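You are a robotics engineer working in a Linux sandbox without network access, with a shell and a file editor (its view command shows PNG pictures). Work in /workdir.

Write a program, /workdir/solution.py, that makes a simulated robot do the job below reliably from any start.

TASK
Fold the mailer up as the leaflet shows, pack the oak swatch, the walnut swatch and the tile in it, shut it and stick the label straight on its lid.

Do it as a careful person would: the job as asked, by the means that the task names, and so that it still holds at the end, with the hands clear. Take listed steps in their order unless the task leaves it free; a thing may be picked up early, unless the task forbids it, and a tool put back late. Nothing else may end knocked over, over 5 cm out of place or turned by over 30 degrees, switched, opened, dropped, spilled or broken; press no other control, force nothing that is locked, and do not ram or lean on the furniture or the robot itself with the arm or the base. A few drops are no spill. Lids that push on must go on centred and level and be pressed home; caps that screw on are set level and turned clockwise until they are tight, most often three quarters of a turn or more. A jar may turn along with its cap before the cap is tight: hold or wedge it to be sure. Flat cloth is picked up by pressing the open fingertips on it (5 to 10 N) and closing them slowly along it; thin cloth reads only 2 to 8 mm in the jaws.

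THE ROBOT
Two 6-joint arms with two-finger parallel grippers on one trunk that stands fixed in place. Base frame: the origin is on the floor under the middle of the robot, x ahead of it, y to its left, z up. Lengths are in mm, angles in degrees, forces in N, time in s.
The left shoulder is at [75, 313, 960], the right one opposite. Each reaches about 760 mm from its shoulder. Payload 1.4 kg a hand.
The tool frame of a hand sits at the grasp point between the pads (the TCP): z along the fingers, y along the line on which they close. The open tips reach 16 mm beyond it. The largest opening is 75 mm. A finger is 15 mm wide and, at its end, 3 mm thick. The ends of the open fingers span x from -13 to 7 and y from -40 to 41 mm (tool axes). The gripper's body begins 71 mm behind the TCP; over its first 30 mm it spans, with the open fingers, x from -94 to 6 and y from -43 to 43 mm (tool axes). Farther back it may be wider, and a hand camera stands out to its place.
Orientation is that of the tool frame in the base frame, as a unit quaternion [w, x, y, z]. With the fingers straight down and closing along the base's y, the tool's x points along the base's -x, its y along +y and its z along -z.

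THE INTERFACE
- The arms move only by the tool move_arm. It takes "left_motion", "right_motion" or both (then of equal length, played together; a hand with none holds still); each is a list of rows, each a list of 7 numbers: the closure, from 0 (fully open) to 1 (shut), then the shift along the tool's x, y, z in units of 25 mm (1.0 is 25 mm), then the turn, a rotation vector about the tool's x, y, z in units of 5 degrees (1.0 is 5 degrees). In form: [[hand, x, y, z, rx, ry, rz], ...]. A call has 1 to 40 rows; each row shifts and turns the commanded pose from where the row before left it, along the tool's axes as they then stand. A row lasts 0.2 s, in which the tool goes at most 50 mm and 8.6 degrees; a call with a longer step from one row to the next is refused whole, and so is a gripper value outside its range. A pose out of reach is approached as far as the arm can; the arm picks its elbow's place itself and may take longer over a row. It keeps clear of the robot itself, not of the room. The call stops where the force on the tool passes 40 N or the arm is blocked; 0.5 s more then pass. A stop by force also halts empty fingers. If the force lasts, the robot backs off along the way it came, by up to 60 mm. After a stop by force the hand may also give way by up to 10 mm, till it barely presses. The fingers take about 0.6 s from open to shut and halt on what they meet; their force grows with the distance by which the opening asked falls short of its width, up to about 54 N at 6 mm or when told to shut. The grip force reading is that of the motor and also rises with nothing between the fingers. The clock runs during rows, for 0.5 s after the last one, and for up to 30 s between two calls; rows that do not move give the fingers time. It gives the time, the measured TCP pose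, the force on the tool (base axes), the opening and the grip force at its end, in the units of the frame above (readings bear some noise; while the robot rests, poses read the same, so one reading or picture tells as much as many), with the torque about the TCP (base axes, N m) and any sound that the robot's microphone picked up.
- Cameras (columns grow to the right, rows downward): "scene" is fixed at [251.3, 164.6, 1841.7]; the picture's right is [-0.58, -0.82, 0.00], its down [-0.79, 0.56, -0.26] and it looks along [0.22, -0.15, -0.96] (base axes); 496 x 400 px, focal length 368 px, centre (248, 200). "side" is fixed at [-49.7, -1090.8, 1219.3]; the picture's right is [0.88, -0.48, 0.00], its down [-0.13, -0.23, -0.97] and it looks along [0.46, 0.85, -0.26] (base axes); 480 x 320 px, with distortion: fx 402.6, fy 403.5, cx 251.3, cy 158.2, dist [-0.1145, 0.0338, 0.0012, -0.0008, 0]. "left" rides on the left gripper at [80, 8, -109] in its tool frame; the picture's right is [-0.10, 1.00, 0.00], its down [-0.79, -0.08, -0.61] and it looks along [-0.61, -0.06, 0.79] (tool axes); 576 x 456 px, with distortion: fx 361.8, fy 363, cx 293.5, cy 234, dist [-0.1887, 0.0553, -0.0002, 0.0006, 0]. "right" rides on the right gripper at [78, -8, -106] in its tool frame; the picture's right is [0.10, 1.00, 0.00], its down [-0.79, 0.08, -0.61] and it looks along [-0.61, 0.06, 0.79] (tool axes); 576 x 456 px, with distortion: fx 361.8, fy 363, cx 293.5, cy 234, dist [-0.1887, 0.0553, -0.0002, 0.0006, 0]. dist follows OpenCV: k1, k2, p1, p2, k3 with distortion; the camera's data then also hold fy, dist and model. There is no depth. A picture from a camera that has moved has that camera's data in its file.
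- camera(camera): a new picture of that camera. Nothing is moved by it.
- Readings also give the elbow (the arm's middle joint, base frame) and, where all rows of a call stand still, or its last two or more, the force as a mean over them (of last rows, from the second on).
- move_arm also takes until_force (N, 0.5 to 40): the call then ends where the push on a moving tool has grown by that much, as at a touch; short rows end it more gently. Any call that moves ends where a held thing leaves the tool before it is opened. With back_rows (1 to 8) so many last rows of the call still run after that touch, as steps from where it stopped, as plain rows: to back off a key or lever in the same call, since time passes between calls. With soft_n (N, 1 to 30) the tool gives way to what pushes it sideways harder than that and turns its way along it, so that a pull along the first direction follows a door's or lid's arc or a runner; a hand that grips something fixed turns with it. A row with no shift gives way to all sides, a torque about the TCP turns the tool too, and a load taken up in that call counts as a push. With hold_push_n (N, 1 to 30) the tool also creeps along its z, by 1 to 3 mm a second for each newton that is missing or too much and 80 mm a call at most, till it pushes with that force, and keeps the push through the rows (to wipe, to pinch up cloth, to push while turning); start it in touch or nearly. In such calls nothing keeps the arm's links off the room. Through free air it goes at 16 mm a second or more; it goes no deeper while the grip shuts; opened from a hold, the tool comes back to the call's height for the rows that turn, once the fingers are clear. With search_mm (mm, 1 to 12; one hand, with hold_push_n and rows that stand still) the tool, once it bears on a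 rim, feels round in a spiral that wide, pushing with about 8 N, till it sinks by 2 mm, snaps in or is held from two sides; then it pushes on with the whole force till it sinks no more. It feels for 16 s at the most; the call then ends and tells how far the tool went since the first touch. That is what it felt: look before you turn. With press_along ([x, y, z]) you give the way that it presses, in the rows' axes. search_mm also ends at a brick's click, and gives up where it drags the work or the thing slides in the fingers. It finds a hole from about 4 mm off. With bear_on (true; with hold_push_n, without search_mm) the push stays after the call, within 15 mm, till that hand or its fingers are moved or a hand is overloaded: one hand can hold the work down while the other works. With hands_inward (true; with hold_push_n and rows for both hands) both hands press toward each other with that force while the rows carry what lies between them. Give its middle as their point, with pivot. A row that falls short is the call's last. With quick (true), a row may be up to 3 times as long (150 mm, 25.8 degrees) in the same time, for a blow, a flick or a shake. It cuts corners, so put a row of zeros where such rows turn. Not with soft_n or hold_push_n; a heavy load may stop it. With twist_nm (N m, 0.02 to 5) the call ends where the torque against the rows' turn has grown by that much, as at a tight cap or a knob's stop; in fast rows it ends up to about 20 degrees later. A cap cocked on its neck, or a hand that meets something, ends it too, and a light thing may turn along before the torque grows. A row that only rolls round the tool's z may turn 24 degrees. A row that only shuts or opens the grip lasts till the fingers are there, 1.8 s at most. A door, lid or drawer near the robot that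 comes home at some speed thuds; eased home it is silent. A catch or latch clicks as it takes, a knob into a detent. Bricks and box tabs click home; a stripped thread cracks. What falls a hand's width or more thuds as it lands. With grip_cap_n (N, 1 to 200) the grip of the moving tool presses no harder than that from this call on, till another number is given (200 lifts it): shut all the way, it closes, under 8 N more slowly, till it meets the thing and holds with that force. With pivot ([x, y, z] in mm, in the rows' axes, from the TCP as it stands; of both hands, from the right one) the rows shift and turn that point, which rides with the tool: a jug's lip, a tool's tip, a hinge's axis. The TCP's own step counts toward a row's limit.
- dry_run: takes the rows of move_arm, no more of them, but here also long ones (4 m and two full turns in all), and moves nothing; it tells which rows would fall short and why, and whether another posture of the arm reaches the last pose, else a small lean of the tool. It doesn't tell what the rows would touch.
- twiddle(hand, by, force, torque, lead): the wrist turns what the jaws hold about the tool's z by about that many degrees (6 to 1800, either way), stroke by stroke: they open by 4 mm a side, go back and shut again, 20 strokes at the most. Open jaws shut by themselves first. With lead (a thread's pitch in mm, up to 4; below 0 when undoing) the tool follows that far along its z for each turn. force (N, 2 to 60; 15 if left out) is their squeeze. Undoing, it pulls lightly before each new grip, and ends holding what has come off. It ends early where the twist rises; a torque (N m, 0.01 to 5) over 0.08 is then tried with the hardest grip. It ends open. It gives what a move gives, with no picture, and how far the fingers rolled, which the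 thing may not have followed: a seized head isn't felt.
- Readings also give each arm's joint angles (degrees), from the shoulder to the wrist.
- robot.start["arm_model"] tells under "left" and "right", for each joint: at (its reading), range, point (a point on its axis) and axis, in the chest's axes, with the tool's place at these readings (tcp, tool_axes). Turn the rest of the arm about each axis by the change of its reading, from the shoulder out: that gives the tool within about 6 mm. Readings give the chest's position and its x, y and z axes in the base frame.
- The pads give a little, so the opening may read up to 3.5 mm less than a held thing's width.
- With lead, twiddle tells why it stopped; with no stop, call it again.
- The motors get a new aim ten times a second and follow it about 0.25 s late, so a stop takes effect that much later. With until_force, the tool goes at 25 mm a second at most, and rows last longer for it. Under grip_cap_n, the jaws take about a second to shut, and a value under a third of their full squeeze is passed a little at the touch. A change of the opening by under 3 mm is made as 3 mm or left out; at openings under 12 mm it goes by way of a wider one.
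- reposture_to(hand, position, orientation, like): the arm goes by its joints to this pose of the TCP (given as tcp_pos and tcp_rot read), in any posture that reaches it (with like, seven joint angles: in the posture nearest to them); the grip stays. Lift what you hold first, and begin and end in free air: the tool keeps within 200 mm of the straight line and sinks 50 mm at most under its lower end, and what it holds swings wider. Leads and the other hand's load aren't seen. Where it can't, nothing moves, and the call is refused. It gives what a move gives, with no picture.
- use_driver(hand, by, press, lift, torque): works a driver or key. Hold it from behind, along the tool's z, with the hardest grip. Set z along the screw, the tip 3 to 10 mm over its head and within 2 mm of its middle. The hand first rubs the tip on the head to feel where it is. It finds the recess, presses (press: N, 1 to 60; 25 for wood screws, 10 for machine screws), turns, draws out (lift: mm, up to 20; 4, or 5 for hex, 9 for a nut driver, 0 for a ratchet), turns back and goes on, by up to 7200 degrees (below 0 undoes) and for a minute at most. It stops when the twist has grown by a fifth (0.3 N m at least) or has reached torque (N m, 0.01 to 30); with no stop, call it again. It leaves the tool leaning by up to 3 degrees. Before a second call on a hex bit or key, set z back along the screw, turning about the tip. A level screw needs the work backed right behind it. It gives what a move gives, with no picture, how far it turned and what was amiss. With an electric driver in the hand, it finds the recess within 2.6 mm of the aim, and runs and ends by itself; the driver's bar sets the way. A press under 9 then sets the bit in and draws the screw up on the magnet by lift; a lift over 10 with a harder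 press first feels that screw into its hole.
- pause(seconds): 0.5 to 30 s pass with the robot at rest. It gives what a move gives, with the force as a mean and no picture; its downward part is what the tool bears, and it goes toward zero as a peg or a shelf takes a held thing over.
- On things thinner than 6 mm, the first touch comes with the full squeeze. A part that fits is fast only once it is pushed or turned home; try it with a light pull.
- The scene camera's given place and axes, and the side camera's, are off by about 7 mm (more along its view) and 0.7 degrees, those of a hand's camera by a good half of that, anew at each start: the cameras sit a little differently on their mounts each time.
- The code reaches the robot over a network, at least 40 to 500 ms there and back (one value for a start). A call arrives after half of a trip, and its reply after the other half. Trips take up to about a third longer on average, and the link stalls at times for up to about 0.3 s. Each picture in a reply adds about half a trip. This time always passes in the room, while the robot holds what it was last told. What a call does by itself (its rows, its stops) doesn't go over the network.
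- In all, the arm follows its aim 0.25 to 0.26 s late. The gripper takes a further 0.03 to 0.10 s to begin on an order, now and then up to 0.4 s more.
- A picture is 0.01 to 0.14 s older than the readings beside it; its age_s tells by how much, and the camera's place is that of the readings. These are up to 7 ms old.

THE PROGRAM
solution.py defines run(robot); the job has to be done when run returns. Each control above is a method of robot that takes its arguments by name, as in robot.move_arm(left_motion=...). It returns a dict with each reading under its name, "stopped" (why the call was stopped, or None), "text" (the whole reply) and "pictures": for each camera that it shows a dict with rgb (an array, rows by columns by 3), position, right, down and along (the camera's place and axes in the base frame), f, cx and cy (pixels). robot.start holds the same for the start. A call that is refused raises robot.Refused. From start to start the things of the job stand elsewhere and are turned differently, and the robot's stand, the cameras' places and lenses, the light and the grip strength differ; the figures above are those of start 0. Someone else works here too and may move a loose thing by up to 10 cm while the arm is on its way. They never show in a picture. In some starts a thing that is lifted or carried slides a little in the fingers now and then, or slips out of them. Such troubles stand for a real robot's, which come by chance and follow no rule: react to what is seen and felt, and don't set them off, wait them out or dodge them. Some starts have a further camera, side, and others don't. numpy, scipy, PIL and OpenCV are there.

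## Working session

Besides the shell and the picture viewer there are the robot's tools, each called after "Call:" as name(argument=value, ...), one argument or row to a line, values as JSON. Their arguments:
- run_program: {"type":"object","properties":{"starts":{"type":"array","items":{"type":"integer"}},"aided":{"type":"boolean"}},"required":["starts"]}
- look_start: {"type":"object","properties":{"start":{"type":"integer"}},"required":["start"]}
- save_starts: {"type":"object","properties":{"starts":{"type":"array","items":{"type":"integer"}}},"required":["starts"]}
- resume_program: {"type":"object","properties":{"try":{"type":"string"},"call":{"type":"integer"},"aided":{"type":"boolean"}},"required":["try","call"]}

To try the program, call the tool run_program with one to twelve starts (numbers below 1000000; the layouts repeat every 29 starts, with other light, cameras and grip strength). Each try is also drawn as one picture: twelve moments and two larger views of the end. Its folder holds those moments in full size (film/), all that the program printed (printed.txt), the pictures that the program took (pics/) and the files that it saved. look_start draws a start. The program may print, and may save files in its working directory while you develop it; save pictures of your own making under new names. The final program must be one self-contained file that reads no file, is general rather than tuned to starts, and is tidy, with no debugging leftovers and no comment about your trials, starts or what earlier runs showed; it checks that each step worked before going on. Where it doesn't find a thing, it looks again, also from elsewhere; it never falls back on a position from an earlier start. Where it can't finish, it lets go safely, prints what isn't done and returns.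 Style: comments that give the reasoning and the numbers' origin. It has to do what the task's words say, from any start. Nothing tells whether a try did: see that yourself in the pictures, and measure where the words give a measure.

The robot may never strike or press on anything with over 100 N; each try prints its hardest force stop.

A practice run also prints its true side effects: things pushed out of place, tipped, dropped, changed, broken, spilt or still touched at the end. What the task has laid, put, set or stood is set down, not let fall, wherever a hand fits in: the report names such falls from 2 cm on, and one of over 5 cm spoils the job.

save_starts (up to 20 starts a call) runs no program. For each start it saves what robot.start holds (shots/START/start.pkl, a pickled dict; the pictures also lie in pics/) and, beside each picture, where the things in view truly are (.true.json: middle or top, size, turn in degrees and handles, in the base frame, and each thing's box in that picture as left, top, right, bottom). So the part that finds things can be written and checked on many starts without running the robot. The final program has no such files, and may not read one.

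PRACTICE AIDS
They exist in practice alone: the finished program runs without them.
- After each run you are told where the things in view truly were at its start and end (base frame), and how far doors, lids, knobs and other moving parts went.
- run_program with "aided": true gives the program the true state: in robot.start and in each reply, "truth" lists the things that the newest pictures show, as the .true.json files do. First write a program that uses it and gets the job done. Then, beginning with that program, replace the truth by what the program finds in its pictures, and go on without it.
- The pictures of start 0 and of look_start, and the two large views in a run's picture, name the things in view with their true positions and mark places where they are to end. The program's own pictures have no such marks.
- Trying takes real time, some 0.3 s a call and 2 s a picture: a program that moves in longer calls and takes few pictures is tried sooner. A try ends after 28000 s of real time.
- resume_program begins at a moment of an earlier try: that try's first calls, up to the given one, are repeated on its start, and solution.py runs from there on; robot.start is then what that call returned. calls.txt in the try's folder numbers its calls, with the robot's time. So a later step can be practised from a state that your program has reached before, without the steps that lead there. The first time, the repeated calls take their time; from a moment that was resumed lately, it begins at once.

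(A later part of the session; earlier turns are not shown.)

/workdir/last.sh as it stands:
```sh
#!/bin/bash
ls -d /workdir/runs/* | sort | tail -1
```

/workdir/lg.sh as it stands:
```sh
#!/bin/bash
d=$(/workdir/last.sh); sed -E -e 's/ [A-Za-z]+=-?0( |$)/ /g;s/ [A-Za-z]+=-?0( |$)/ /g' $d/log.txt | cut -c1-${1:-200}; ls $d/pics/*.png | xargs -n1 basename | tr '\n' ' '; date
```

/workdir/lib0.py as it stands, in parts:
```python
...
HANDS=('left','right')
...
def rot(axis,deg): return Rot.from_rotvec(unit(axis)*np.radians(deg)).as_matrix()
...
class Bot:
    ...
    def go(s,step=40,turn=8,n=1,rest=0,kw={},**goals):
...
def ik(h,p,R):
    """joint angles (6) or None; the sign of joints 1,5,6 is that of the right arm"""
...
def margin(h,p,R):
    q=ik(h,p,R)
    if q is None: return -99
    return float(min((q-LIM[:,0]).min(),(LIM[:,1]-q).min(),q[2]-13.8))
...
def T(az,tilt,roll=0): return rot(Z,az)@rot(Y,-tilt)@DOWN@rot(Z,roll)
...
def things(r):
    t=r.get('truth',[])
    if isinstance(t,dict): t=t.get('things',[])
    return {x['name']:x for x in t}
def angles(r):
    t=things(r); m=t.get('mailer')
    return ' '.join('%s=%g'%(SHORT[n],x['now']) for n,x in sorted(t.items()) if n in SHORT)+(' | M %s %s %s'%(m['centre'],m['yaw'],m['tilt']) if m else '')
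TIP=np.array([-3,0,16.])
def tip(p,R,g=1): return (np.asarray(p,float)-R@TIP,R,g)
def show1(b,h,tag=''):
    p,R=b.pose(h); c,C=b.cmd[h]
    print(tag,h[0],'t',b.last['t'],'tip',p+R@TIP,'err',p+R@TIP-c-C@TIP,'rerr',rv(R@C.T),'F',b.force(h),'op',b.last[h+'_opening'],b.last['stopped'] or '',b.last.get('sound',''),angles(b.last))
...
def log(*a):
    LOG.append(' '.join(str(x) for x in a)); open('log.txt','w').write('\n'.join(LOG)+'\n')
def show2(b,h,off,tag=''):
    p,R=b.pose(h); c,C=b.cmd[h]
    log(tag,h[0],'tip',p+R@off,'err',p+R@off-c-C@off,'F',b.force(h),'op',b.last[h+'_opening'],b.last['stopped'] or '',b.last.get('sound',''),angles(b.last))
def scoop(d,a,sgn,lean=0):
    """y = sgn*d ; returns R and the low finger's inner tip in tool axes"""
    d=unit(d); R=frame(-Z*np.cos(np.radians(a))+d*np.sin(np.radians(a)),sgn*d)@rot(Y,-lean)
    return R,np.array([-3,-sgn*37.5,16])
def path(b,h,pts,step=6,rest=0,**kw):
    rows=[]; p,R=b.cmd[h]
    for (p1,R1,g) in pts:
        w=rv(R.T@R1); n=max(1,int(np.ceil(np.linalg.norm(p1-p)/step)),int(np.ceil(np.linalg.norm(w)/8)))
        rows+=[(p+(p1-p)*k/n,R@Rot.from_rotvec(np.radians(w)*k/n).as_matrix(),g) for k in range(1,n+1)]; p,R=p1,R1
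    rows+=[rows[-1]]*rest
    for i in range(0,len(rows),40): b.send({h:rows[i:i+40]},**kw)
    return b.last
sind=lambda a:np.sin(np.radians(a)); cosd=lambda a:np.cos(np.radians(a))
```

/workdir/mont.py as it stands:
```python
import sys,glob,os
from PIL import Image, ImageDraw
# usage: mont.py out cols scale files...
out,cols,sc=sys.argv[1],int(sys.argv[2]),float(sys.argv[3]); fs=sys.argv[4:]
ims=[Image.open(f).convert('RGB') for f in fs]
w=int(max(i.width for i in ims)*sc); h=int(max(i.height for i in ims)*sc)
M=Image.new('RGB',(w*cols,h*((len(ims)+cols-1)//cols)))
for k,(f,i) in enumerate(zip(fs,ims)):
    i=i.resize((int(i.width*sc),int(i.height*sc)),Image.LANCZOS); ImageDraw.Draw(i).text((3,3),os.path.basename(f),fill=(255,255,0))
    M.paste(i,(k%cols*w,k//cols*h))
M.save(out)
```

```bash
cd /workdir; ./lg.sh 400
```

```text
u238 z-2 r tip [ 442.6 -241.7  740.2] err [ 1.3 -0.6  2.2] F [-0.8  0.3  1.8] op 75.0   Li=-0 Ri=-0 | M [438.0, -3.0, 741.0] -88.0 0
u212 z-1 r tip [ 441.  -224.6  740.4] err [ 0.6 -9.5  1.4] F [-1.3 -2.5  0.2] op 75.0   Li=-0 Ri=-0 | M [438.0, -3.0, 741.0] -88.0 0
a15 r tip [ 441.  -224.   748.1] err [  0.8 -12.7  -4.8] F [ 0.2 -2.9 -0.1] op 75.0   Li=-0 Ri=0.6 Ro=2.2 Rt=0.9 | M [438.0, -3.0, 741.0] -88.0 0
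a30 r tip [ 441.2 -222.7  759.1] err [  1.1 -16.3  -5.9] F [ 1.9 -2.2 -1. ] op 75.0   Li=-0 Ri=2.7 Ro=4.6 Rt=3.1 | M [438.0, -3.0, 741.0] -88.0 0
a45 r tip [ 441.5 -220.8  766.8] err [  1.6 -22.3  -8.6] F [ 0.  -4.2 -0.8] op 75.0   Li=-0 Ri=5.4 Ro=4.9 Rt=5.8 | M [438.0, -3.0, 741.0] -88.0 0
a60 r tip [ 440.1 -191.9  781.5] err [ 0.6 -3.8 -1.8] F [-0.1  0.4 -0.5] op 75.0   Li=-0 Ri=-0.2 Ro=0.3 Rt=-0.3 | M [438.0, -2.0, 741.0] -88.0 0
a75 r tip [ 439.6 -176.7  788. ] err [ 0.6 -0.6 -0.3] F [ 1.4 -0.1  0. ] op 75.0   Li=-0 Ri=-0.2 Ro=0.3 Rt=-0.3 | M [438.0, -3.0, 741.0] -88.0 0
a90 r tip [ 438.  -164.7  787.9] err [-0.5 -1.7 -2.1] F [ 0.4 -0.3  0.8] op 75.0   Li=-0 Ri=-0.2 Ro=0.3 Rt=-0.3 | M [438.0, -3.0, 741.0] -88.0 0
a110 r tip [ 438.8 -147.2  785.5] err [ 0.8 -1.2 -1.5] F [ 0.4 -0.1 -0.6] op 75.0   Li=-0 Ri=-0.2 Ro=0.3 Rt=-0.3 | M [438.0, -3.0, 741.0] -88.0 0
a130 r tip [ 438.5 -131.2  780.1] err [ 1.  -0.2  1.8] F [-0.9 -0.4 -0.1] op 75.0   Li=-0 Ri=-0.2 Ro=0.3 Rt=-0.3 | M [438.0, -3.0, 741.0] -88.0 0
a150 r tip [ 438.9 -119.6  769. ] err [1.8 0.2 4. ] F [ 0.  -0.8  0.6] op 75.0   Lo=0 Ri=-0.2 Ro=0.3 Rt=-0.3 | M [438.0, -3.0, 741.0] -88.0 0
away r tip [ 439.7 -211.   768.3] err [-0.6 -0.3  0.8] F [-0.7 -0.7  1.4] op 75.0   Li=-0 Ri=-0.2 Ro=0.3 Rt=-0.3 | M [438.0, -3.0, 741.0] -88.0 0
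F=0 Lo=0 Ri=-0.2 Ro=0.3 Rt=-0.3 | M [438.0, -3.0, 741.0] -88.0 0
F=0 Lo=0 Ri=-0.2 Ro=0.3 Rt=-0.3 | M [439.0, -3.0, 741.0] -88.0 0
000_left.png 000_right.png 000_scene.png 000_side.png 014_right.png 019_right.png 024_right.png 025_side.png 027_right.png 028_side.png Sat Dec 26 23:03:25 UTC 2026
```

```bash
cd /workdir; cat > e5.py <<'EOF'
def run(robot):
    b=Bot(robot)
    m=things(robot.start)['mailer']; o=np.array(m['centre']); o[2]=740; M=rot(Z,m['yaw'])
    W=lambda u,v,z: o+M@[u,v,z]
    RL=T(-40,15)
    RR,off=scoop(M[:,1],45,-1)
    def at(u,v,z,a=45,g=0):
        RR,off=scoop(M[:,1],a,-1); return (W(u,v,z)-RR@off,RR,g)
    b.go(right=at(200,-130,150))
    b.go(left=tip(W(-85,40,100),RL)); b.go(left=tip(W(-85,40,20),RL)); b.go(left=tip(W(-85,40,-20),RL),step=10)
    U=65
    log(margin('right',*at(U,-130,-25)[:2]),margin('right',*at(U,-20,10)[:2]))
    path(b,'right',[at(U,-150,60),at(U,-135,-25)],step=20)
    path(b,'right',[at(U,-100,-22)],rest=2); show2(b,'right',off,'under'); robot.camera(camera='right')
    arc=lambda a,r=42: at(U,-56.5-r*cosd(a),r*sind(a),45 if a<90 else 45-(a-90)*.5)
    a0=0
    for top in (20,45,70,90,110,130,150,170):
        path(b,'right',[arc(a) for a in list(range(a0,top,15))+[top]],step=10,rest=2); show2(b,'right',off,'top%d'%top)
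        if top in (45,130): robot.camera(camera='right')
        a0=max(-10,top-65)
        path(b,'right',[arc(a) for a in list(range(top,a0,-15))+[a0]],step=10,rest=2); show2(b,'right',off,'  back')
    for i in range(2):
        r=robot.pause(seconds=10); log(angles(r))
    robot.camera(camera='right');robot.camera(camera='side')
EOF
cat lib0.py e5.py > solution.py
```

```text
(no output)
```

Call:
run_program(
  starts=[0],
  aided=true,
)

```text
start 0: the program ran to its end; ended at 83 s after 29 calls; force stops 0; side effects: fs box is still touched; picture: runs/008_start0/film.png
truly, at the start (base frame, mm): mailer middle [438.0, -3.0, 741.0], turned -88.0 degrees; oak swatch middle [640.0, 194.0, 748.0], turned 129.0 degrees; mailer inside top [442.0, -2.0, 743.0], turned -88.0 degrees; walnut swatch middle [683.0, 360.0, 748.0], turned 10.0 degrees; tile middle [446.0, 298.0, 748.0], turned 61.0 degrees; label middle [642.0, -330.0, 815.0], turned -105.0 degrees; mailer front wall middle [350.0, -5.0, 741.0], turned to -0.0 degrees (shut 90.0, open 0.0); mailer right front ear middle [355.0, -120.0, 741.0], turned to -0.0 degrees (shut 90.0, open 0.0); mailer left front ear middle [348.0, 110.0, 741.0], turned to -0.0 degrees (shut 90.0, open 0.0); mailer right outer wall middle [442.0, -127.0, 741.0], turned to -0.0 degrees (shut 90.0, open 0.0); mailer right wall top middle [443.0, -162.0, 741.0], turned to 0.0 degrees (shut 90.0, open 0.0); mailer right inner wall middle [444.0, -197.0, 741.0], turned to 0.0 degrees (shut 90.0, open 0.0); mailer left outer wall middle [434.0, 122.0, 741.0], turned to -0.0 degrees (shut 90.0, open 0.0); mailer back wall middle [526.0, 0.0, 741.0], turned to -0.0 degrees (shut 90.0, open 0.0); mailer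 right back ear middle [528.0, -115.0, 741.0], turned to 0.0 degrees (shut 90.0, open 0.0); mailer left wall top middle [433.0, 157.0, 741.0], turned to 0.0 degrees (shut 90.0, open 0.0)
truly, at the end (base frame, mm): mailer middle [461.0, -11.0, 741.0], turned -78.0 degrees; oak swatch middle [640.0, 194.0, 748.0], turned 129.0 degrees; mailer inside top [465.0, -10.0, 743.0], turned -78.0 degrees; walnut swatch middle [683.0, 360.0, 748.0], turned 10.0 degrees; tile middle [446.0, 298.0, 748.0], turned 61.0 degrees; label middle [642.0, -330.0, 815.0], turned -105.0 degrees; mailer left outer wall middle [436.0, 111.0, 742.0], turned to 0.3 degrees (shut 90.0, open 0.0); mailer left back ear middle [522.0, 119.0, 742.0], turned to 0.8 degrees (shut 90.0, open 0.0); mailer left wall top middle [428.0, 145.0, 742.0], turned to -0.0 degrees (shut 90.0, open 0.0); mailer front wall middle [375.0, -29.0, 742.0], turned to 0.1 degrees (shut 90.0, open 0.0); mailer back wall middle [547.0, 7.0, 742.0], turned to 0.2 degrees (shut 90.0, open 0.0); mailer left inner wall middle [421.0, 179.0, 742.0], turned to -0.0 degrees (shut 90.0, open 0.0); mailer right front ear middle [400.0, -141.0, 742.0], turned to -0.0 degrees (shut 90.0, open 0.0); mailer left front ear middle [353.0, 84.0, 742.0], turned to 1.2 degrees (shut 90.0, open 0.0); mailer left lid wing middle [611.0, 127.0, 742.0], turned to 0.8 degrees (shut 90.0, open 0.0); mailer right outer wall middle [486.0, -134.0, 742.0], turned to -0.0 degrees (shut 90.0, open 0.0)
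truly, parts that move: mailer front wall turns from 90 (shut) to 0 (open) degrees: -0 at the start, -0 to 7.4 on the way, 0.1 at the end; mailer right front ear turns from 90 (shut) to 0 (open) degrees: -0 at the start, -0 to -0 on the way, -0 at the end; mailer left front ear turns from 90 (shut) to 0 (open) degrees: -0 at the start, -0 to 4.4 on the way, 1.2 at the end; mailer right outer wall turns from 90 (shut) to 0 (open) degrees: -0 at the start, -0.1 to -0 on the way, -0 at the end; mailer right wall top turns from 90 (shut) to 0 (open) degrees: 0 at the start, 0 to 0 on the way, -0 at the end; mailer right inner wall turns from 90 (shut) to 0 (open) degrees: 0 at the start, 0 to 0 on the way, 0 at the end; mailer left outer wall turns from 90 (shut) to 0 (open) degrees: -0 at the start, -0 to 7.3 on the way, 0.3 at the end; mailer back wall turns from 90 (shut) to 0 (open) degrees: -0 at the start, -0 to 1.9 on the way, 0.2 at the end
```

```bash
cd /workdir; ./lg.sh 400
```

```text
39.125276736926565 54.59962128669562
under r tip [338.2 -72.  718. ] err [-2.1 -0.6  0. ] F [-1.8 -0.3  1.1] op 75.0   LFe=0 RFe=-0 | M [438.0, -3.0, 741.0] -88.0 0
top20 r tip [337.1 -76.2 745.6] err [-7.2 -4.9 -8.8] F [ 0.5  1.  -2.5] op 75.0   B=0.7 F=6.8 LBe=5 LFe=4.4 Lo=5.4 Rt=-0 | M [441.0, -4.0, 750.0] -87.0 5
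  back r tip [336.8 -75.2 730. ] err [-5.7 -3.9 -2.7] F [-0.2 -0.9 -0.6] op 75.0   F=3.8 LBe=1.4 LFe=1.4 Lo=1.2 Rt=-0 | M [442.0, -4.0, 743.0] -86.0 1
top45 r tip [343.  -81.3 757.3] err [-11.1 -10.4 -12.4] F [-0.8 -1.6 -3.1] op 75.0   B=1.7 F=7.4 LBe=6.8 LFe=3.7 Lo=7.3 Rt=-0 | M [447.0, -6.0, 754.0] -84.0 7
  back r tip [340.3 -75.5 731.5] err [-2.1 -4.1 -1.2] F [-0.6 -1.5  0.9] op 75.0   F=1.2 LBe=1.4 LFe=1.3 Lw=1.4 Lo=0.8 | M [449.0, -7.0, 741.0] -83.0 0
top70 r tip [354.1 -87.1 764.3] err [-15.4 -16.7 -15.1] F [-1.5 -2.6 -3.3] op 75.0   B=1.9 F=7.4 LBe=6.5 LFe=2.7 Lw=4.5 Lo=7 Ro=-0.1 | M [460.0, -10.0, 754.0] -78.0 7
  back r tip [342.7 -71.3 744.7] err [0.7 0.1 1. ] F [-0.2 -0.3  1. ] op 75.0   B=0.2 F=0.2 LBe=0.9 LFe=1.3 Lw=0.8 Lo=0.4 | M [461.0, -11.0, 741.0] -78.0 0
top90 r tip [384.1 -70.  782.9] err [ 0.3 -0.1  0.9] F [-0.2 -1.   0.3] op 75.0   B=0.2 F=0.2 LBe=0.9 LFe=1.3 Lw=0.8 Lo=0.3 | M [461.0, -11.0, 741.0] -78.0 0
  back r tip [347.7 -70.3 759.1] err [2.  0.9 1.4] F [ 0.3 -0.2  1. ] op 75.0   B=0.2 F=0.2 LBe=0.9 LFe=1.3 Lw=0.8 Lo=0.3 | M [461.0, -11.0, 741.0] -78.0 0
top110 r tip [398.7 -69.2 780.5] err [0.6 0.3 1.1] F [-0.4 -0.3  0.5] op 75.0   B=0.2 F=0.2 LBe=0.9 LFe=1.3 Lw=0.8 Lo=0.3 | M [461.0, -11.0, 741.0] -78.0 0
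  back r tip [354.2 -72.5 768.3] err [ 0.  -1.5 -1.4] F [ 0.4 -0.1 -0.2] op 75.0   B=0.2 F=0.2 LBe=0.9 LFe=1.3 Lw=0.8 Lo=0.3 | M [461.0, -11.0, 741.0] -78.0 0
top130 r tip [410.9 -68.7 773.9] err [0.1 0.2 1.8] F [-1.4 -2.5  0.2] op 75.0   B=0.2 F=0.2 LBe=0.9 LFe=1.3 Lo=0.3 Rt=-0 | M [461.0, -11.0, 741.0] -78.0 0
  back r tip [367.6 -71.4 775.6] err [ 1.5 -0.9 -2.4] F [ 0.6  2.  -0.5] op 75.0   B=0.2 F=0.2 LBe=0.8 LFe=1.3 Lw=0.8 Lo=0.3 | M [461.0, -11.0, 741.0] -78.0 0
top150 r tip [414.1 -67.8 770. ] err [-6.1  0.8  9. ] F [-3.2 -2.6  0. ] op 75.0   B=0.2 F=0.2 LBe=0.8 LFe=1.3 Lo=0.3 Rt=-0 | M [461.0, -11.0, 741.0] -78.0 0
  back r tip [372.6 -71.8 782.2] err [-7.5 -1.7  0.4] F [ 1.2  1.1 -0.1] op 75.0   B=0.2 F=0.2 LBe=0.8 LFe=1.3 Lw=0.8 Lo=0.3 | M [461.0, -11.0, 741.0] -78.0 0
top170 r tip [413.9 -68.7 768.6] err [-11.3  -0.2  21.3] F [-2.3 -1.8  0.1] op 75.0   B=0.2 F=0.2 LBe=0.8 LFe=1.3 Lo=0.3 Rt=-0 | M [461.0, -11.0, 741.0] -78.0 0
  back r tip [377.1 -70.1 790.6] err [-17.5  -0.5  10. ] F [ 1.2  0.3 -0.6] op 75.0   B=0.2 F=0.2 LBe=0.8 LFe=1.3 Lw=0.8 Lo=0.3 | M [461.0, -11.0, 741.0] -78.0 0
B=0.2 F=0.2 LBe=0.8 LFe=1.2 Lw=0.8 Lo=0.3 | M [461.0, -11.0, 741.0] -78.0 0
B=0.2 F=0.1 LBe=0.8 LFe=1.2 Lw=0.8 Lo=0.3 | M [461.0, -11.0, 741.0] -78.0 0
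000_left.png 000_right.png 000_scene.png 000_side.png 009_right.png 014_right.png 027_right.png 040_right.png 041_side.png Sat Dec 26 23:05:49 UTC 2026
```

```bash
cd /workdir; cat > e5.py <<'EOF'
def run(robot):
    b=Bot(robot)
    m=things(robot.start)['mailer']; o=np.array(m['centre']); o[2]=740; M=rot(Z,m['yaw'])
    W=lambda u,v,z: o+M@[u,v,z]
    RL=T(-80,30)
    RR,off=scoop(M[:,1],45,-1)
    def at(u,v,z,a=45,g=0):
        RR,off=scoop(M[:,1],a,-1,25); return (W(u,v,z)-RR@off,RR,g)
    b.go(right=at(200,-130,150))
    b.go(left=tip(W(-45,12,100),RL)); b.go(left=tip(W(-45,12,10),RL)); b.go(left=tip(W(-45,12,-28),RL),step=10)
    show1(b,'left')
    U=55
    log(margin('left',*b.cmd['left']),margin('right',*at(U,-130,-25)[:2]),margin('right',*at(U,-20,10)[:2]))
    path(b,'right',[at(U,-150,60),at(U,-135,-25)],step=20)
    path(b,'right',[at(U,-100,-22)],rest=2); show2(b,'right',off,'under'); robot.camera(camera='right')
    arc=lambda a,r=45: at(U,-56.5-r*cosd(a),r*sind(a),45 if a<90 else 45-(a-90)*.5)
    a0=0
    for top in (20,45,70,90,110,130,150,170):
        path(b,'right',[arc(a) for a in list(range(a0,top,15))+[top]],step=10,rest=2); show2(b,'right',off,'top%d'%top)
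        if top in (45,130): robot.camera(camera='right')
        a0=max(-10,top-65)
        path(b,'right',[arc(a) for a in list(range(top,a0,-15))+[a0]],step=10,rest=2); show2(b,'right',off,'  back')
    for i in range(2):
        r=robot.pause(seconds=10); log(angles(r))
    robot.camera(camera='right');robot.camera(camera='side')
EOF
cat lib0.py e5.py > solution.py
```

```text
(no output)
```

Call:
run_program(
  starts=[0],
  aided=true,
)

```text
start 0: the program ran to its end; ended at 85 s after 29 calls; force stops 0; side effects: fs box is still touched; picture: runs/009_start0/film.png
truly, at the start (base frame, mm): mailer middle [438.0, -3.0, 741.0], turned -88.0 degrees; oak swatch middle [640.0, 194.0, 748.0], turned 129.0 degrees; mailer inside top [442.0, -2.0, 743.0], turned -88.0 degrees; walnut swatch middle [683.0, 360.0, 748.0], turned 10.0 degrees; tile middle [446.0, 298.0, 748.0], turned 61.0 degrees; label middle [642.0, -330.0, 815.0], turned -105.0 degrees; mailer front wall middle [350.0, -5.0, 741.0], turned to -0.0 degrees (shut 90.0, open 0.0); mailer right front ear middle [355.0, -120.0, 741.0], turned to -0.0 degrees (shut 90.0, open 0.0); mailer left front ear middle [348.0, 110.0, 741.0], turned to -0.0 degrees (shut 90.0, open 0.0); mailer right outer wall middle [442.0, -127.0, 741.0], turned to -0.0 degrees (shut 90.0, open 0.0); mailer right wall top middle [443.0, -162.0, 741.0], turned to 0.0 degrees (shut 90.0, open 0.0); mailer right inner wall middle [444.0, -197.0, 741.0], turned to 0.0 degrees (shut 90.0, open 0.0); mailer left outer wall middle [434.0, 122.0, 741.0], turned to -0.0 degrees (shut 90.0, open 0.0); mailer back wall middle [526.0, 0.0, 741.0], turned to -0.0 degrees (shut 90.0, open 0.0); mailer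 right back ear middle [528.0, -115.0, 741.0], turned to 0.0 degrees (shut 90.0, open 0.0); mailer left wall top middle [433.0, 157.0, 741.0], turned to 0.0 degrees (shut 90.0, open 0.0)
truly, at the end (base frame, mm): mailer middle [453.0, -13.0, 741.0], turned -86.0 degrees; oak swatch middle [640.0, 194.0, 748.0], turned 129.0 degrees; mailer inside top [457.0, -13.0, 743.0], turned -86.0 degrees; walnut swatch middle [683.0, 360.0, 748.0], turned 10.0 degrees; tile middle [446.0, 298.0, 748.0], turned 61.0 degrees; label middle [642.0, -330.0, 815.0], turned -105.0 degrees; mailer left outer wall middle [444.0, 112.0, 742.0], turned to 0.0 degrees (shut 90.0, open 0.0); mailer back wall middle [541.0, -6.0, 741.0], turned to 0.0 degrees (shut 90.0, open 0.0); mailer left back ear middle [531.0, 108.0, 742.0], turned to 0.0 degrees (shut 90.0, open 0.0); mailer front wall middle [366.0, -20.0, 742.0], turned to 0.0 degrees (shut 90.0, open 0.0); mailer left wall top middle [441.0, 147.0, 742.0], turned to -0.0 degrees (shut 90.0, open 0.0); mailer right front ear middle [376.0, -134.0, 742.0], turned to 0.0 degrees (shut 90.0, open 0.0); mailer left front ear middle [358.0, 95.0, 742.0], turned to 0.0 degrees (shut 90.0, open 0.0); mailer right outer wall middle [463.0, -138.0, 741.0], turned to -0.0 degrees (shut 90.0, open 0.0); mailer left inner wall middle [438.0, 181.0, 742.0], turned to -0.0 degrees (shut 90.0, open 0.0); mailer right wall top middle [465.0, -172.0, 742.0], turned to 0.0 degrees (shut 90.0, open 0.0)
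truly, parts that move: mailer front wall turns from 90 (shut) to 0 (open) degrees: -0 at the start, -0 to 0.8 on the way, 0 at the end; mailer right front ear turns from 90 (shut) to 0 (open) degrees: -0 at the start, -0 to -0 on the way, 0 at the end; mailer left front ear turns from 90 (shut) to 0 (open) degrees: -0 at the start, -0 to -0 on the way, 0 at the end; mailer right outer wall turns from 90 (shut) to 0 (open) degrees: -0 at the start, -0 to 0.1 on the way, -0 at the end; mailer right wall top turns from 90 (shut) to 0 (open) degrees: 0 at the start, 0 to 0 on the way, 0 at the end; mailer right inner wall turns from 90 (shut) to 0 (open) degrees: 0 at the start, 0 to 0 on the way, 0 at the end; mailer left outer wall turns from 90 (shut) to 0 (open) degrees: -0 at the start, -0 to -0 on the way, 0 at the end; mailer back wall turns from 90 (shut) to 0 (open) degrees: -0 at the start, -0 to -0 on the way, 0 at the end
 l t 9.2 tip [457.4  37.1 741.7] err [ 9.  -5.3 29.7] rerr [-1.7 -1.5  0.1] F [-4.1  3.9 10.5] op 0.0   B=0 F=0.1 LBe=0 LFe=0 Li=-0 Lw=0 Lo=0 Lt=0 lid=-0 Ro=0.1 | M [444.0, -8.0, 741.0] -88.0 0
```

```bash
cd /workdir; ./lg.sh 400
```

```text
64.8521671061292 20.480120678527413 38.88992533653385
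under r tip [338.7 -61.3 718.7] err [-1.3  0.1  0.7] F [-1.1 -0.1  0.2] op 75.0   F=0.1 Lo=0 Ro=0.1 | M [444.0, -8.0, 741.0] -88.0 0
top20 r tip [334.9 -65.4 748.9] err [-6.3 -4.  -6.5] F [-0.1  0.3 -0.5] op 75.0   F=0.8 Lo=0 Rt=0 | M [451.0, -12.0, 741.0] -86.0 0
  back r tip [344.1 -56.8 742.1] err [ 4.9  4.7 10. ] F [-0.7 -1.7  3.6] op 74.9   LFe=0 RFe=0 | M [452.0, -12.0, 741.0] -86.0 0
top45 r tip [350.4 -62.2 770.4] err [-1.3 -1.1 -1.4] F [-0.2 -0.4 -1.2] op 75.0   LFe=0 RFe=0 | M [452.0, -12.0, 741.0] -86.0 0
  back r tip [344.7 -58.1 741.9] err [5.5 3.4 9.7] F [ 0.1 -2.   4.2] op 74.9   LFe=0 RFe=0 | M [453.0, -12.0, 741.0] -86.0 0
top70 r tip [366.4 -61.7 780.6] err [-1.7 -1.2 -1.7] F [ 0.  -0.2 -1.4] op 75.0   LFe=0 RFe=0 | M [453.0, -12.0, 741.0] -86.0 0
  back r tip [339.5 -61.3 745.6] err [0.8 0.2 1.7] F [0.2 0.1 1.5] op 75.0   LFe=0 RFe=0 | M [453.0, -12.0, 741.0] -86.0 0
top90 r tip [383.7 -59.6 786.9] err [0.3 0.4 1.9] F [-0.9 -1.1  1. ] op 75.0   LFe=0 RFe=0 | M [453.0, -12.0, 741.0] -86.0 0
  back r tip [344.2 -60.7 759.8] err [1.5 0.7 0.8] F [ 0.3 -0.4  1.6] op 75.0   LFe=0 RFe=0 | M [453.0, -12.0, 741.0] -86.0 0
top110 r tip [398.8 -59.4 784.5] err [-0.1  0.   2.2] F [-1.8 -1.   0.5] op 75.0   LFe=0 RFe=0 | M [453.0, -12.0, 741.0] -86.0 0
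  back r tip [352.9 -62.  773.4] err [ 1.3 -1.   1.6] F [ 0.3 -0.4  0.7] op 75.0   LFe=0 RFe=0 | M [453.0, -12.0, 741.0] -86.0 0
top130 r tip [412.2 -58.9 777.3] err [-0.2  0.1  2.8] F [-1.8 -0.4  0.1] op 75.0   LFe=0 RBe=0.1 | M [453.0, -12.0, 741.0] -86.0 0
  back r tip [365.5 -60.9 779.3] err [ 1.  -0.3 -1.5] F [ 0.6 -0.1 -0.3] op 75.0   LFe=0 RFe=0 | M [453.0, -12.0, 741.0] -86.0 0
top150 r tip [422.6 -58.2 764.8] err [0.2 0.4 2.3] F [-1.8 -1.   0.5] op 75.0   LFe=0 RBe=0.1 | M [453.0, -13.0, 741.0] -86.0 0
  back r tip [379.3 -60.8 782.6] err [-0.3 -0.7 -2.2] F [ 1.5  0.  -0.4] op 75.0   LFe=0 RFe=0 | M [453.0, -13.0, 741.0] -86.0 0
top170 r tip [427.  -59.  749.5] err [-0.7 -0.6  1.7] F [-1.9 -0.6  0.2] op 75.0   LFe=0 RBe=0.1 | M [453.0, -13.0, 741.0] -86.0 0
  back r tip [395.3 -60.3 782.9] err [ 0.2 -0.8 -0.6] F [ 0.4  0.9 -1.2] op 75.0   LFe=0 RFe=0 | M [453.0, -13.0, 741.0] -86.0 0
B=0 Li=-0 Ro=-0 | M [453.0, -13.0, 741.0] -86.0 0
B=0 Li=-0 Ro=-0 | M [453.0, -13.0, 741.0] -86.0 0
000_left.png 000_right.png 000_scene.png 000_side.png 009_right.png 014_right.png 027_right.png 040_right.png 041_side.png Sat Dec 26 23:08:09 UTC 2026
```

```bash
cd /workdir; cat >> lib0.py <<'EOF'
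def mframe(r):
    m=things(r)['mailer']; o=np.array(m['centre']); o[2]=740; M=rot(Z,m['yaw'])
    return (lambda u,v,z: o+M@[u,v,z]),M
REC=[]
_send=Bot.send
def _rec(s,paths,**kw):
    r=_send(s,paths,**kw)
    REC.append(dict(cmd={h:s.cmd[h] for h in HANDS},r={k:v for k,v in r.items() if k not in('pictures','text')}))
    pickle.dump(REC,open('rec.pkl','wb')); return r
Bot.send=_rec
EOF
cat > e5.py <<'EOF'
def run(robot):
    b=Bot(robot)
    W,M=mframe(robot.start)
    RL=T(-80,25)
    RR,off=scoop(M[:,1],45,-1)
    def at(u,v,z,a=50,g=0):
        RR,off=scoop(M[:,1],a,-1,20); return (W(u,v,z)-RR@off,RR,g)
    b.go(right=at(200,-130,150))
    b.go(left=tip(W(-35,15,100),RL)); b.go(left=tip(W(-35,15,10),RL)); b.go(left=tip(W(-45,0,-15),RL),step=10)
    b.go(left=tip(W(-45,-20,-15),RL),step=10);b.go(left=tip(W(-45,-25,-28),RL),step=10,rest=2)
    show2(b,'left',TIP)
    W,M=mframe(b.last)
    U=50
    log(margin('left',*b.cmd['left']),margin('right',*at(U,-130,-35)[:2]),margin('right',*at(U,-20,10)[:2]))
    path(b,'right',[at(U,-150,60),at(U,-135,-35)],step=20)
    path(b,'right',[at(U,-90,-32)],rest=2); show2(b,'right',off,'under'); robot.camera(camera='right')
    path(b,'right',[at(U,-90,-10)],rest=2); show2(b,'right',off,'under');
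    arc=lambda a,r=38: at(U,-56.5-r*cosd(a),r*sind(a),50 if a<90 else 50-(a-90)*.5)
    a0=0
    for top in (20,45,70,90,110,130,150,170,190):
        path(b,'right',[arc(a) for a in list(range(a0,top,15))+[top]],step=10,rest=2); show2(b,'right',off,'top%d'%top)
        if top in (45,130): robot.camera(camera='right')
        a0=max(-10,top-65)
        path(b,'right',[arc(a) for a in list(range(top,a0,-15))+[a0]],step=10,rest=2); show2(b,'right',off,'  back')
    for i in range(2):
        r=robot.pause(seconds=10); log(angles(r))
    robot.camera(camera='right');robot.camera(camera='side')
EOF
cat lib0.py e5.py > solution.py
```

```text
(no output)
```

Call:
run_program(
  starts=[0],
  aided=true,
)

```text
start 0: the program ran to its end; ended at 88 s after 34 calls; force stops 0; side effects: fs box is still touched; picture: runs/010_start0/film.png
truly, at the start (base frame, mm): mailer middle [438.0, -3.0, 741.0], turned -88.0 degrees; oak swatch middle [640.0, 194.0, 748.0], turned 129.0 degrees; mailer inside top [442.0, -2.0, 743.0], turned -88.0 degrees; walnut swatch middle [683.0, 360.0, 748.0], turned 10.0 degrees; tile middle [446.0, 298.0, 748.0], turned 61.0 degrees; label middle [642.0, -330.0, 815.0], turned -105.0 degrees; mailer front wall middle [350.0, -5.0, 741.0], turned to -0.0 degrees (shut 90.0, open 0.0); mailer right front ear middle [355.0, -120.0, 741.0], turned to -0.0 degrees (shut 90.0, open 0.0); mailer left front ear middle [348.0, 110.0, 741.0], turned to -0.0 degrees (shut 90.0, open 0.0); mailer right outer wall middle [442.0, -127.0, 741.0], turned to -0.0 degrees (shut 90.0, open 0.0); mailer right wall top middle [443.0, -162.0, 741.0], turned to 0.0 degrees (shut 90.0, open 0.0); mailer right inner wall middle [444.0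, -197.0, 741.0], turned to 0.0 degrees (shut 90.0, open 0.0); mailer left outer wall middle [434.0, 122.0, 741.0], turned to -0.0 degrees (shut 90.0, open 0.0); mailer back wall middle [526.0, 0.0, 741.0], turned to -0.0 degrees (shut 90.0, open 0.0); mailer right back ear middle [528.0, -115.0, 741.0], turned to 0.0 degrees (shut 90.0, open 0.0); mailer left wall top middle [433.0, 157.0, 741.0], turned to 0.0 degrees (shut 90.0, open 0.0)
truly, at the end (base frame, mm): mailer middle [445.0, -7.0, 741.0], turned -83.0 degrees; oak swatch middle [640.0, 194.0, 748.0], turned 129.0 degrees; mailer inside top [449.0, -6.0, 743.0], turned -83.0 degrees; walnut swatch middle [683.0, 360.0, 748.0], turned 10.0 degrees; tile middle [446.0, 298.0, 748.0], turned 61.0 degrees; label middle [642.0, -330.0, 815.0], turned -105.0 degrees; mailer left outer wall middle [431.0, 117.0, 742.0], turned to 0.0 degrees (shut 90.0, open 0.0); mailer front wall middle [358.0, -17.0, 742.0], turned to 0.0 degrees (shut 90.0, open 0.0); mailer back wall middle [532.0, 3.0, 741.0], turned to 0.0 degrees (shut 90.0, open 0.0); mailer left front ear middle [346.0, 97.0, 742.0], turned to 0.0 degrees (shut 90.0, open 0.0); mailer left back ear middle [518.0, 117.0, 742.0], turned to 0.1 degrees (shut 90.0, open 0.0); mailer left wall top middle [427.0, 152.0, 742.0], turned to -0.0 degrees (shut 90.0, open 0.0); mailer right outer wall middle [459.0, -131.0, 742.0], turned to 0.0 degrees (shut 90.0, open 0.0); mailer right front ear middle [372.0, -131.0, 742.0], turned to 0.0 degrees (shut 90.0, open 0.0); mailer right wall top middle [463.0, -166.0, 742.0], turned to -0.0 degrees (shut 90.0, open 0.0); mailer left inner wall middle [423.0, 186.0, 742.0], turned to -0.0 degrees (shut 90.0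, open 0.0)
truly, parts that move: mailer front wall turns from 90 (shut) to 0 (open) degrees: -0 at the start, -0 to 10.1 on the way, 0 at the end; mailer right front ear turns from 90 (shut) to 0 (open) degrees: -0 at the start, -0 to -0 on the way, 0 at the end; mailer left front ear turns from 90 (shut) to 0 (open) degrees: -0 at the start, -0 to -0 on the way, 0 at the end; mailer right outer wall turns from 90 (shut) to 0 (open) degrees: -0 at the start, -0 to -0 on the way, 0 at the end; mailer right wall top turns from 90 (shut) to 0 (open) degrees: 0 at the start, 0 to 0 on the way, -0 at the end; mailer right inner wall turns from 90 (shut) to 0 (open) degrees: 0 at the start, 0 to 0 on the way, 0 at the end; mailer left outer wall turns from 90 (shut) to 0 (open) degrees: -0 at the start, -0 to 0.1 on the way, 0 at the end; mailer back wall turns from 90 (shut) to 0 (open) degrees: -0 at the start, -0 to 0.4 on the way, 0 at the end
```

```bash
cd /workdir; ./lg.sh 400
```

```text
 l tip [442.8  36.8 740.9] err [31.4 -4.3 28.9] F [ 1.1  3.4 12.2] op 0.0   LFe=0 Lt=-0 | M [437.0, -3.0, 741.0] -88.0 0
69.8500320005337 23.338337926123415 38.64120696142328
under r tip [333.7 -63.2 729.3] err [-15.1  -7.1  21.3] F [-1.7 -1.5  0.8] op 75.0   F=1.5 Lo=0 Rt=-0 | M [441.0, -4.0, 741.0] -86.0 0
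under r tip [332.4 -65.7 744.5] err [-16.4  -9.6  14.5] F [ 0.2  0.9 -4. ] op 75.0   B=0.4 F=10.1 Lo=0.1 Rt=-0 | M [443.0, -6.0, 742.0] -85.0 0
top20 r tip [340.  -56.7 779.1] err [-6.6 -0.6 26.1] F [0. 0. 0.] op 75.0   LBe=0.1 Lo=0.1 Rt=-0 | M [445.0, -7.0, 741.0] -84.0 0
  back r tip [339.7 -56.6 761.6] err [-5.2 -0.3 28.2] F [-0.8 -0.3  1.2] op 75.0   LBe=0.1 Lo=0.1 Rt=-0 | M [445.0, -7.0, 741.0] -84.0 0
top45 r tip [348.6 -57.  793.9] err [-6.8 -1.1 27. ] F [-1.2  0.4 -1.9] op 75.0   LBe=0.1 Lo=0.1 Rt=-0 | M [445.0, -7.0, 741.0] -84.0 0
  back r tip [340.2 -56.1 763.7] err [-4.7  0.1 30.3] F [-0.2 -0.4  0.8] op 75.0   LBe=0.1 Lo=0.1 Rt=-0 | M [445.0, -7.0, 741.0] -84.0 0
top70 r tip [362.4 -56.3 802. ] err [-6.8 -0.9 26.3] F [-1.   0.7 -1.2] op 75.0   LBe=0.1 Lo=0.1 Rt=-0 | M [445.0, -7.0, 741.0] -84.0 0
  back r tip [339.7 -55.9 773.5] err [-4.8  0.4 30.2] F [ 0.5 -0.5  0.9] op 75.0   LBe=0.1 Lo=0.1 Rt=-0 | M [445.0, -7.0, 741.0] -84.0 0
top90 r tip [376.  -55.1 807.1] err [-6.2 -0.2 29.1] F [-0.8 -0.6  1.1] op 75.0   LBe=0.1 Lo=0.1 Rt=-0 | M [445.0, -7.0, 741.0] -84.0 0
  back r tip [343.6 -55.9 785.4] err [-4.2  0.2 29.3] F [0.1 0.2 0.4] op 75.0   LBe=0.1 Lo=0.1 Rt=-0 | M [445.0, -7.0, 741.0] -84.0 0
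top110 r tip [390.7 -54.7 805.5] err [-4.5 -0.2 29.8] F [-1.2 -0.5  0.1] op 75.0   LBe=0.1 Lo=0.1 Rt=-0 | M [445.0, -7.0, 741.0] -83.0 0
  back r tip [351.9 -55.  797.1] err [-3.5  0.9 30.2] F [ 0.4 -0.1  2.2] op 75.0   LBe=0.1 Lo=0.1 Rt=-0 | M [445.0, -7.0, 741.0] -83.0 0
top130 r tip [401.1 -54.9 798. ] err [-5.6 -0.8 28.9] F [-0.2 -0.7  0.2] op 75.0   LBe=0.1 Lo=0.1 Rt=-0 | M [445.0, -7.0, 741.0] -83.0 0
  back r tip [360.9 -56.3 800.4] err [-5.3 -0.8 26. ] F [ 0.7 -0.3 -1.6] op 75.0   LBe=0.1 Lo=0.1 Rt=-0 | M [445.0, -7.0, 741.0] -83.0 0
top150 r tip [408.7 -53.8 789.3] err [-6.5  0.  30.3] F [-1.2 -0.8  0.7] op 75.0   LBe=0.1 Lo=0.1 Ro=0 | M [445.0, -7.0, 741.0] -83.0 0
  back r tip [372.8 -55.2 805.1] err [-6.1 -0.1 27.3] F [ 0.6  1.  -0.9] op 75.0   LBe=0.1 Lo=0.1 Rt=-0 | M [445.0, -7.0, 741.0] -83.0 0
top170 r tip [407.1 -54.1 778.9] err [-12.5  -0.5  32.3] F [-4.2 -1.   1.7] op 75.0   LBe=0.1 RBe=0 | M [445.0, -7.0, 741.0] -83.0 0
  back r tip [385.6 -57.6 802.5] err [-6.5 -3.  25.8] F [ 1.1 -0.6  0.4] op 75.0   LBe=0.1 Lt=-0 | M [445.0, -7.0, 741.0] -83.0 0
top190 r tip [401.4 -54.7 779.4] err [-18.2  -1.1  46. ] F [-5.9 -4.7  6.4] op 75.0   LBe=0.1 RBe=0 | M [445.0, -7.0, 741.0] -83.0 0
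  back r tip [398.1 -55.8 796.8] err [-5.9 -1.6 25.6] F [ 1.   1.2 -0.1] op 75.0   LBe=0.1 Lt=-0 | M [445.0, -7.0, 741.0] -83.0 0
B=0 LBe=0.1 Lt=-0 | M [445.0, -7.0, 741.0] -83.0 0
B=0 LBe=0.1 Lt=-0 | M [445.0, -7.0, 741.0] -83.0 0
000_left.png 000_right.png 000_scene.png 000_side.png 011_right.png 017_right.png 029_right.png 045_right.png 046_side.png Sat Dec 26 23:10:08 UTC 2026
```

```bash
cd /workdir; cat >> lib0.py <<'EOF'
def fk(h,q):
    """q: 6 readings. returns tcp, R, joint points, joint axes"""
    sg=-1 if h=='left' else 1
    P=np.array([[0,0,0],[20,0,0],[20,0,264],[265,0,324],[339,0,324],[339,0,324.]])+[60,-300*sg,960]
    A=np.array([Z*sg,Y,Y,Y,-Z*sg,X*sg]); p=P[5]+[166.3,0,-44]; R=np.array([[0,0,1],[0,1,0],[-1,0,0.]])
    d=np.asarray(q,float)-[0,0,90,0,90,0]
    for i in range(6):
        Q=Rot.from_rotvec(A[i]*np.radians(d[i])).as_matrix()
        P[i+1:]=P[i]+(P[i+1:]-P[i])@Q.T; A[i+1:]=A[i+1:]@Q.T; p=P[i]+Q@(p-P[i]); R=Q@R
    return p,R,P,A
def jac(h,q,pt=None):
    p,R,P,A=fk(h,q)
    if pt is not None: p=p+R@pt
    return np.vstack([np.cross(A,p-P).T,A.T])
EOF
python3 -c "
from lib0 import *
np.set_printoptions(precision=2)
for run in ('009','010'):
  R=pickle.load(open('runs/%s_start0/rec.pkl'%run,'rb')) if run=='010' else []
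  base=set(R[0]['r']) if R else 0
  for i,e in enumerate(R[:14]):
    r=e['r']; ex={k:v for k,v in r.items() if k not in base and 'mean' not in k and 'allow' not in k}
    for h in HANDS:
      q=np.array(r[h+'_joint angles'])[[0,1,3,4,5,6]]; qc=ik(h,*e['cmd'][h]); J=jac(h,q)
      tau=J[:3].T@np.array(r[h+'_ft_force'])/1000+J[3:].T@np.array(r[h+'_ft_torque'])
      print(i,h[0],'dq',q-qc,'tau',tau,np.linalg.norm(fk(h,q)[0]-r[h+'_tcp_pos']).round(1),ex, r['stopped'])
"; python3 mont.py v/a.png 3 0.9 runs/010_start0/pics/011_right.png runs/010_start0/film/02*.png runs/010_start0/pics/046_side.png
```

```text
0 l dq [-0.1   0.04 -0.07  0.08 -0.02 -0.04] tau [-0.11  0.04 -0.07 -0.1   0.07 -0.03] 0.5 {} None
0 r dq [ 0.01  0.28 -0.22  0.25  0.05  0.19] tau [ 0.46 -0.32 -0.78 -0.35 -0.24  0.03] 0.3 {} None
1 l dq [-0.27 -0.44  0.63  0.12 -0.    0.23] tau [-0.26  0.13 -0.33 -0.35  0.09 -0.09] 0.6 {} None
1 r dq [ 0.01  0.28 -0.22  0.25  0.05  0.29] tau [ 0.37 -0.2  -0.49 -0.24 -0.22  0.02] 0.2 {} None
2 l dq [-0.27 -0.66  0.03  0.43 -0.    0.23] tau [-0.01 -0.73 -0.41 -0.01 -0.03  0.04] 0.3 {} None
2 r dq [ 0.01  0.28 -0.22  0.25  0.05  0.29] tau [ 0.13 -0.05 -0.25 -0.11 -0.05 -0.03] 0.2 {} None
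3 l dq [-0.13 -1.61 -1.32  1.31  0.01  0.27] tau [-0.69 -4.04 -2.46 -0.61  0.1  -0.14] 0.3 {} None
3 r dq [ 0.01  0.28 -0.22  0.25  0.05  0.29] tau [ 0.08 -0.05 -0.27 -0.14 -0.05 -0.01] 0.2 {} None
4 l dq [-0.92 -1.39 -0.79 -2.85  0.87 -0.84] tau [-1.11 -1.39 -0.61 -0.1   0.41 -0.13] 0.4 {} None
4 r dq [ 0.01  0.28 -0.12  0.25  0.05  0.29] tau [ 0.18 -0.03 -0.17 -0.09 -0.11 -0.03] 0.7 {} None
5 l dq [-1.22 -2.79 -1.67 -0.95  1.05 -0.83] tau [-1.52 -5.27 -2.92 -0.73  0.4  -0.22] 0.5 {} None
5 r dq [ 0.01  0.28 -0.12  0.25  0.05  0.29] tau [ 0.22 -0.12 -0.24 -0.12 -0.16  0.03] 0.6 {} None
6 l dq [-1.22 -2.89 -1.57 -0.95  1.05 -0.83] tau [-1.1  -4.54 -2.78 -0.77  0.28 -0.17] 0.4 {'right hand out of reach, approached as far as the arm can': "row 13 (row 13: the arm would meet the robot's body; short by 10.0 mm and 0.0 degrees)"} None
6 r dq [ 1.51 -9.89  2.26  8.36  1.14  1.43] tau [ 0.11 -0.88 -0.38 -0.32  0.19 -0.19] 0.4 {'right hand out of reach, approached as far as the arm can': "row 13 (row 13: the arm would meet the robot's body; short by 10.0 mm and 0.0 degrees)"} None
7 l dq [-1.12 -2.79 -1.47 -1.85  1.05 -0.83] tau [-1.6  -3.74 -2.67 -0.9   0.44 -0.21] 0.3 {} None
7 r dq [ 1.21 -8.94  2.95  8.79  0.43  1.48] tau [-0.08  0.24  0.84  0.33  0.13  0.06] 0.3 {} None
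8 l dq [-1.12 -2.79 -1.37 -2.25  1.05 -0.83] tau [-0.91 -3.57 -2.28 -0.67  0.19 -0.13] 0.4 {} None
8 r dq [ 0.81 -7.92  1.86  9.96 -0.07  1.38] tau [ 0.22  1.13  0.44  0.36 -0.34  0.11] 0.7 {} None
9 l dq [-1.02 -2.69 -1.27 -2.65  0.95 -0.83] tau [-1.25 -3.19 -2.15 -0.7   0.31 -0.19] 0.8 {} None
9 r dq [ 0.76 -8.38  0.78  8.13  0.26  0.94] tau [-0.04 -0.06 -0.06 -0.06  0.01  0.07] 0.1 {} None
10 l dq [-1.02 -2.69 -1.27 -2.65  0.95 -0.83] tau [-0.93 -3.2  -2.   -0.59  0.18 -0.09] 0.7 {} None
10 r dq [ 0.68 -8.93  1.04  8.45  0.44  0.86] tau [ 0.11 -0.28  0.03 -0.05  0.03 -0.01] 0.3 {} None
11 l dq [-1.02 -2.69 -1.27 -2.65  0.95 -0.83] tau [-0.87 -3.31 -2.04 -0.59  0.17 -0.13] 0.7 {} None
11 r dq [ 0.94 -8.2   0.34  8.39  0.82  0.97] tau [ 0.38  0.68  0.63  0.31 -0.24  0.13] 0.2 {} None
12 l dq [-1.02 -2.69 -1.27 -2.75  0.95 -0.83] tau [-1.32 -3.05 -1.89 -0.55  0.37 -0.14] 0.4 {} None
12 r dq [ 0.68 -9.33  1.24  8.35  0.44  0.56] tau [-0.03 -0.2  -0.01 -0.05  0.07 -0.06] 0.5 {} None
13 l dq [-1.02 -2.69 -1.27 -2.75  0.95 -0.83] tau [-1.38 -3.45 -2.06 -0.57  0.38 -0.12] 0.4 {} None
13 r dq [ 0.89 -7.62  0.09  8.05  0.81  0.94] tau [ 0.43  0.41  0.35  0.17 -0.2   0.09] 0.4 {} None
```

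View /workdir/v/a.png

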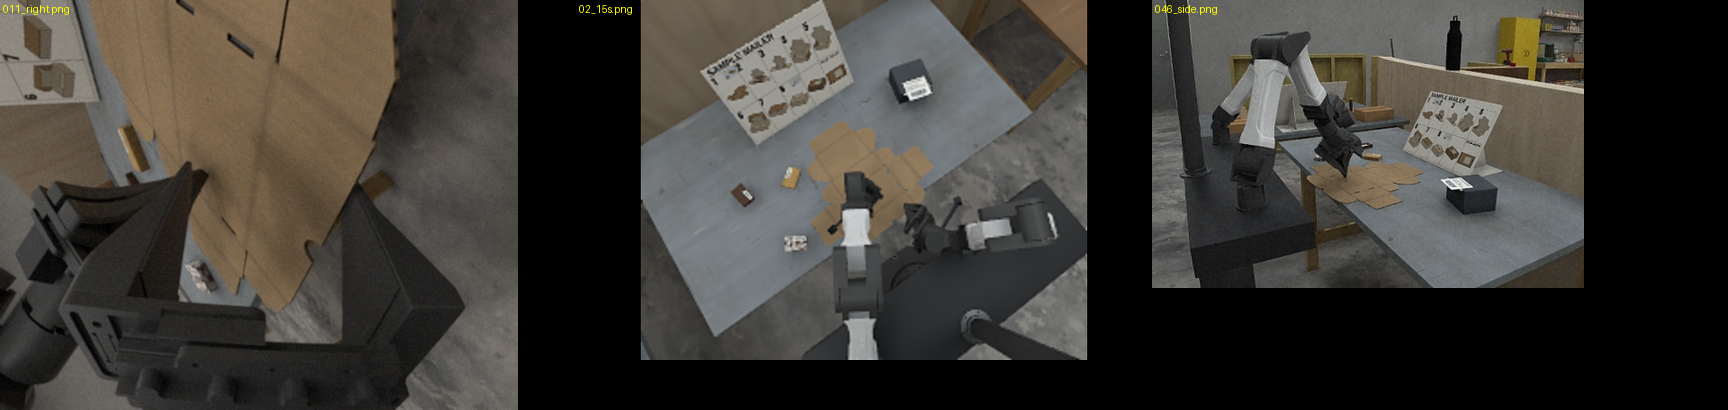

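```bash
cd /workdir; cat >> lib0.py <<'EOF'
KJ=np.array([80,80,80,12,12,12.])
def give(h,p,R,F,pt=TIP):
    """command pose that makes the point pt press with F (on the world) when the tool is at p,R"""
    q=ik(h,p,R); J=jac(h,q,pt); dq=J[:3].T@np.asarray(F,float)/1000/KJ
    a,B,_,_=fk(h,q+np.degrees(dq)); return a,B
_send2=Bot.send
def _warn(s,paths,**kw):
    r=_send2(s,paths,**kw)
    for k,v in r.items():
        if 'reach' in k or k in('sound','sounds') : log('!!',k,v)
    if r['stopped']: log('!! stopped',r['stopped'])
    return r
Bot.send=_warn
EOF
cat > e6.py <<'EOF'
def run(robot):
    b=Bot(robot)
    W,M=mframe(robot.start)
    RL=T(-60,20); RR,off=scoop(-M[:,0],10,1)
    def at(u,z,a=12,g=0,v=-5):
        RR,off=scoop(-M[:,0],a,1); return (W(u,v,z)-RR@off,RR,g)
    b.go(right=at(260,150))
    b.go(left=tip(W(-40,0,100),RL)); b.go(left=tip(W(-40,0,10),RL))
    p,R,g=tip(W(-40,0,3),RL); b.go(left=(p,R,g)); b.go(left=give('left',p,R,[0,0,-12]),n=4,rest=3); show2(b,'left',TIP)
    W,M=mframe(b.last)
    b.go(right=at(238,30))
    for pts in ([(238,-2)],[(212,-1)],[(210,16),(205,25),(195,40)],[(185,48)],[(175,50)],[(165,50)]):
        path(b,'right',[at(u,z) for u,z in pts],rest=2,step=5); show2(b,'right',off,pts[-1])
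    robot.camera(camera='right')
    path(b,'right',[at(215,50),at(250,30)],rest=2,step=10); show2(b,'right',off,'away')
    robot.camera(camera='right')
    path(b,'right',[at(250,4,40),at(200,4,40)],rest=2,step=10); show2(b,'right',off,'in')
    robot.camera(camera='right')
    path(b,'right',[at(170,6,40),at(145,10,40)],rest=2,step=8); show2(b,'right',off,'in')
    robot.camera(camera='right')
    arc=lambda a,r=48: at(93+r*cosd(a),r*sind(a),40)
    a0=15
    for top in (30,60,90,110,130,150):
        path(b,'right',[arc(a) for a in list(range(a0,top,15))+[top]],step=10,rest=2); show2(b,'right',off,'top%d'%top)
        if top in (60,130): robot.camera(camera='right')
        a0=max(10,top-65)
        path(b,'right',[arc(a) for a in list(range(top,a0,-15))+[a0]],step=10,rest=2); show2(b,'right',off,'  back')
    for i in range(2):
        r=robot.pause(seconds=5); log(angles(r))
    robot.camera(camera='right');robot.camera(camera='side')
EOF
cat lib0.py e6.py > solution.py
```

```text
(no output)
```

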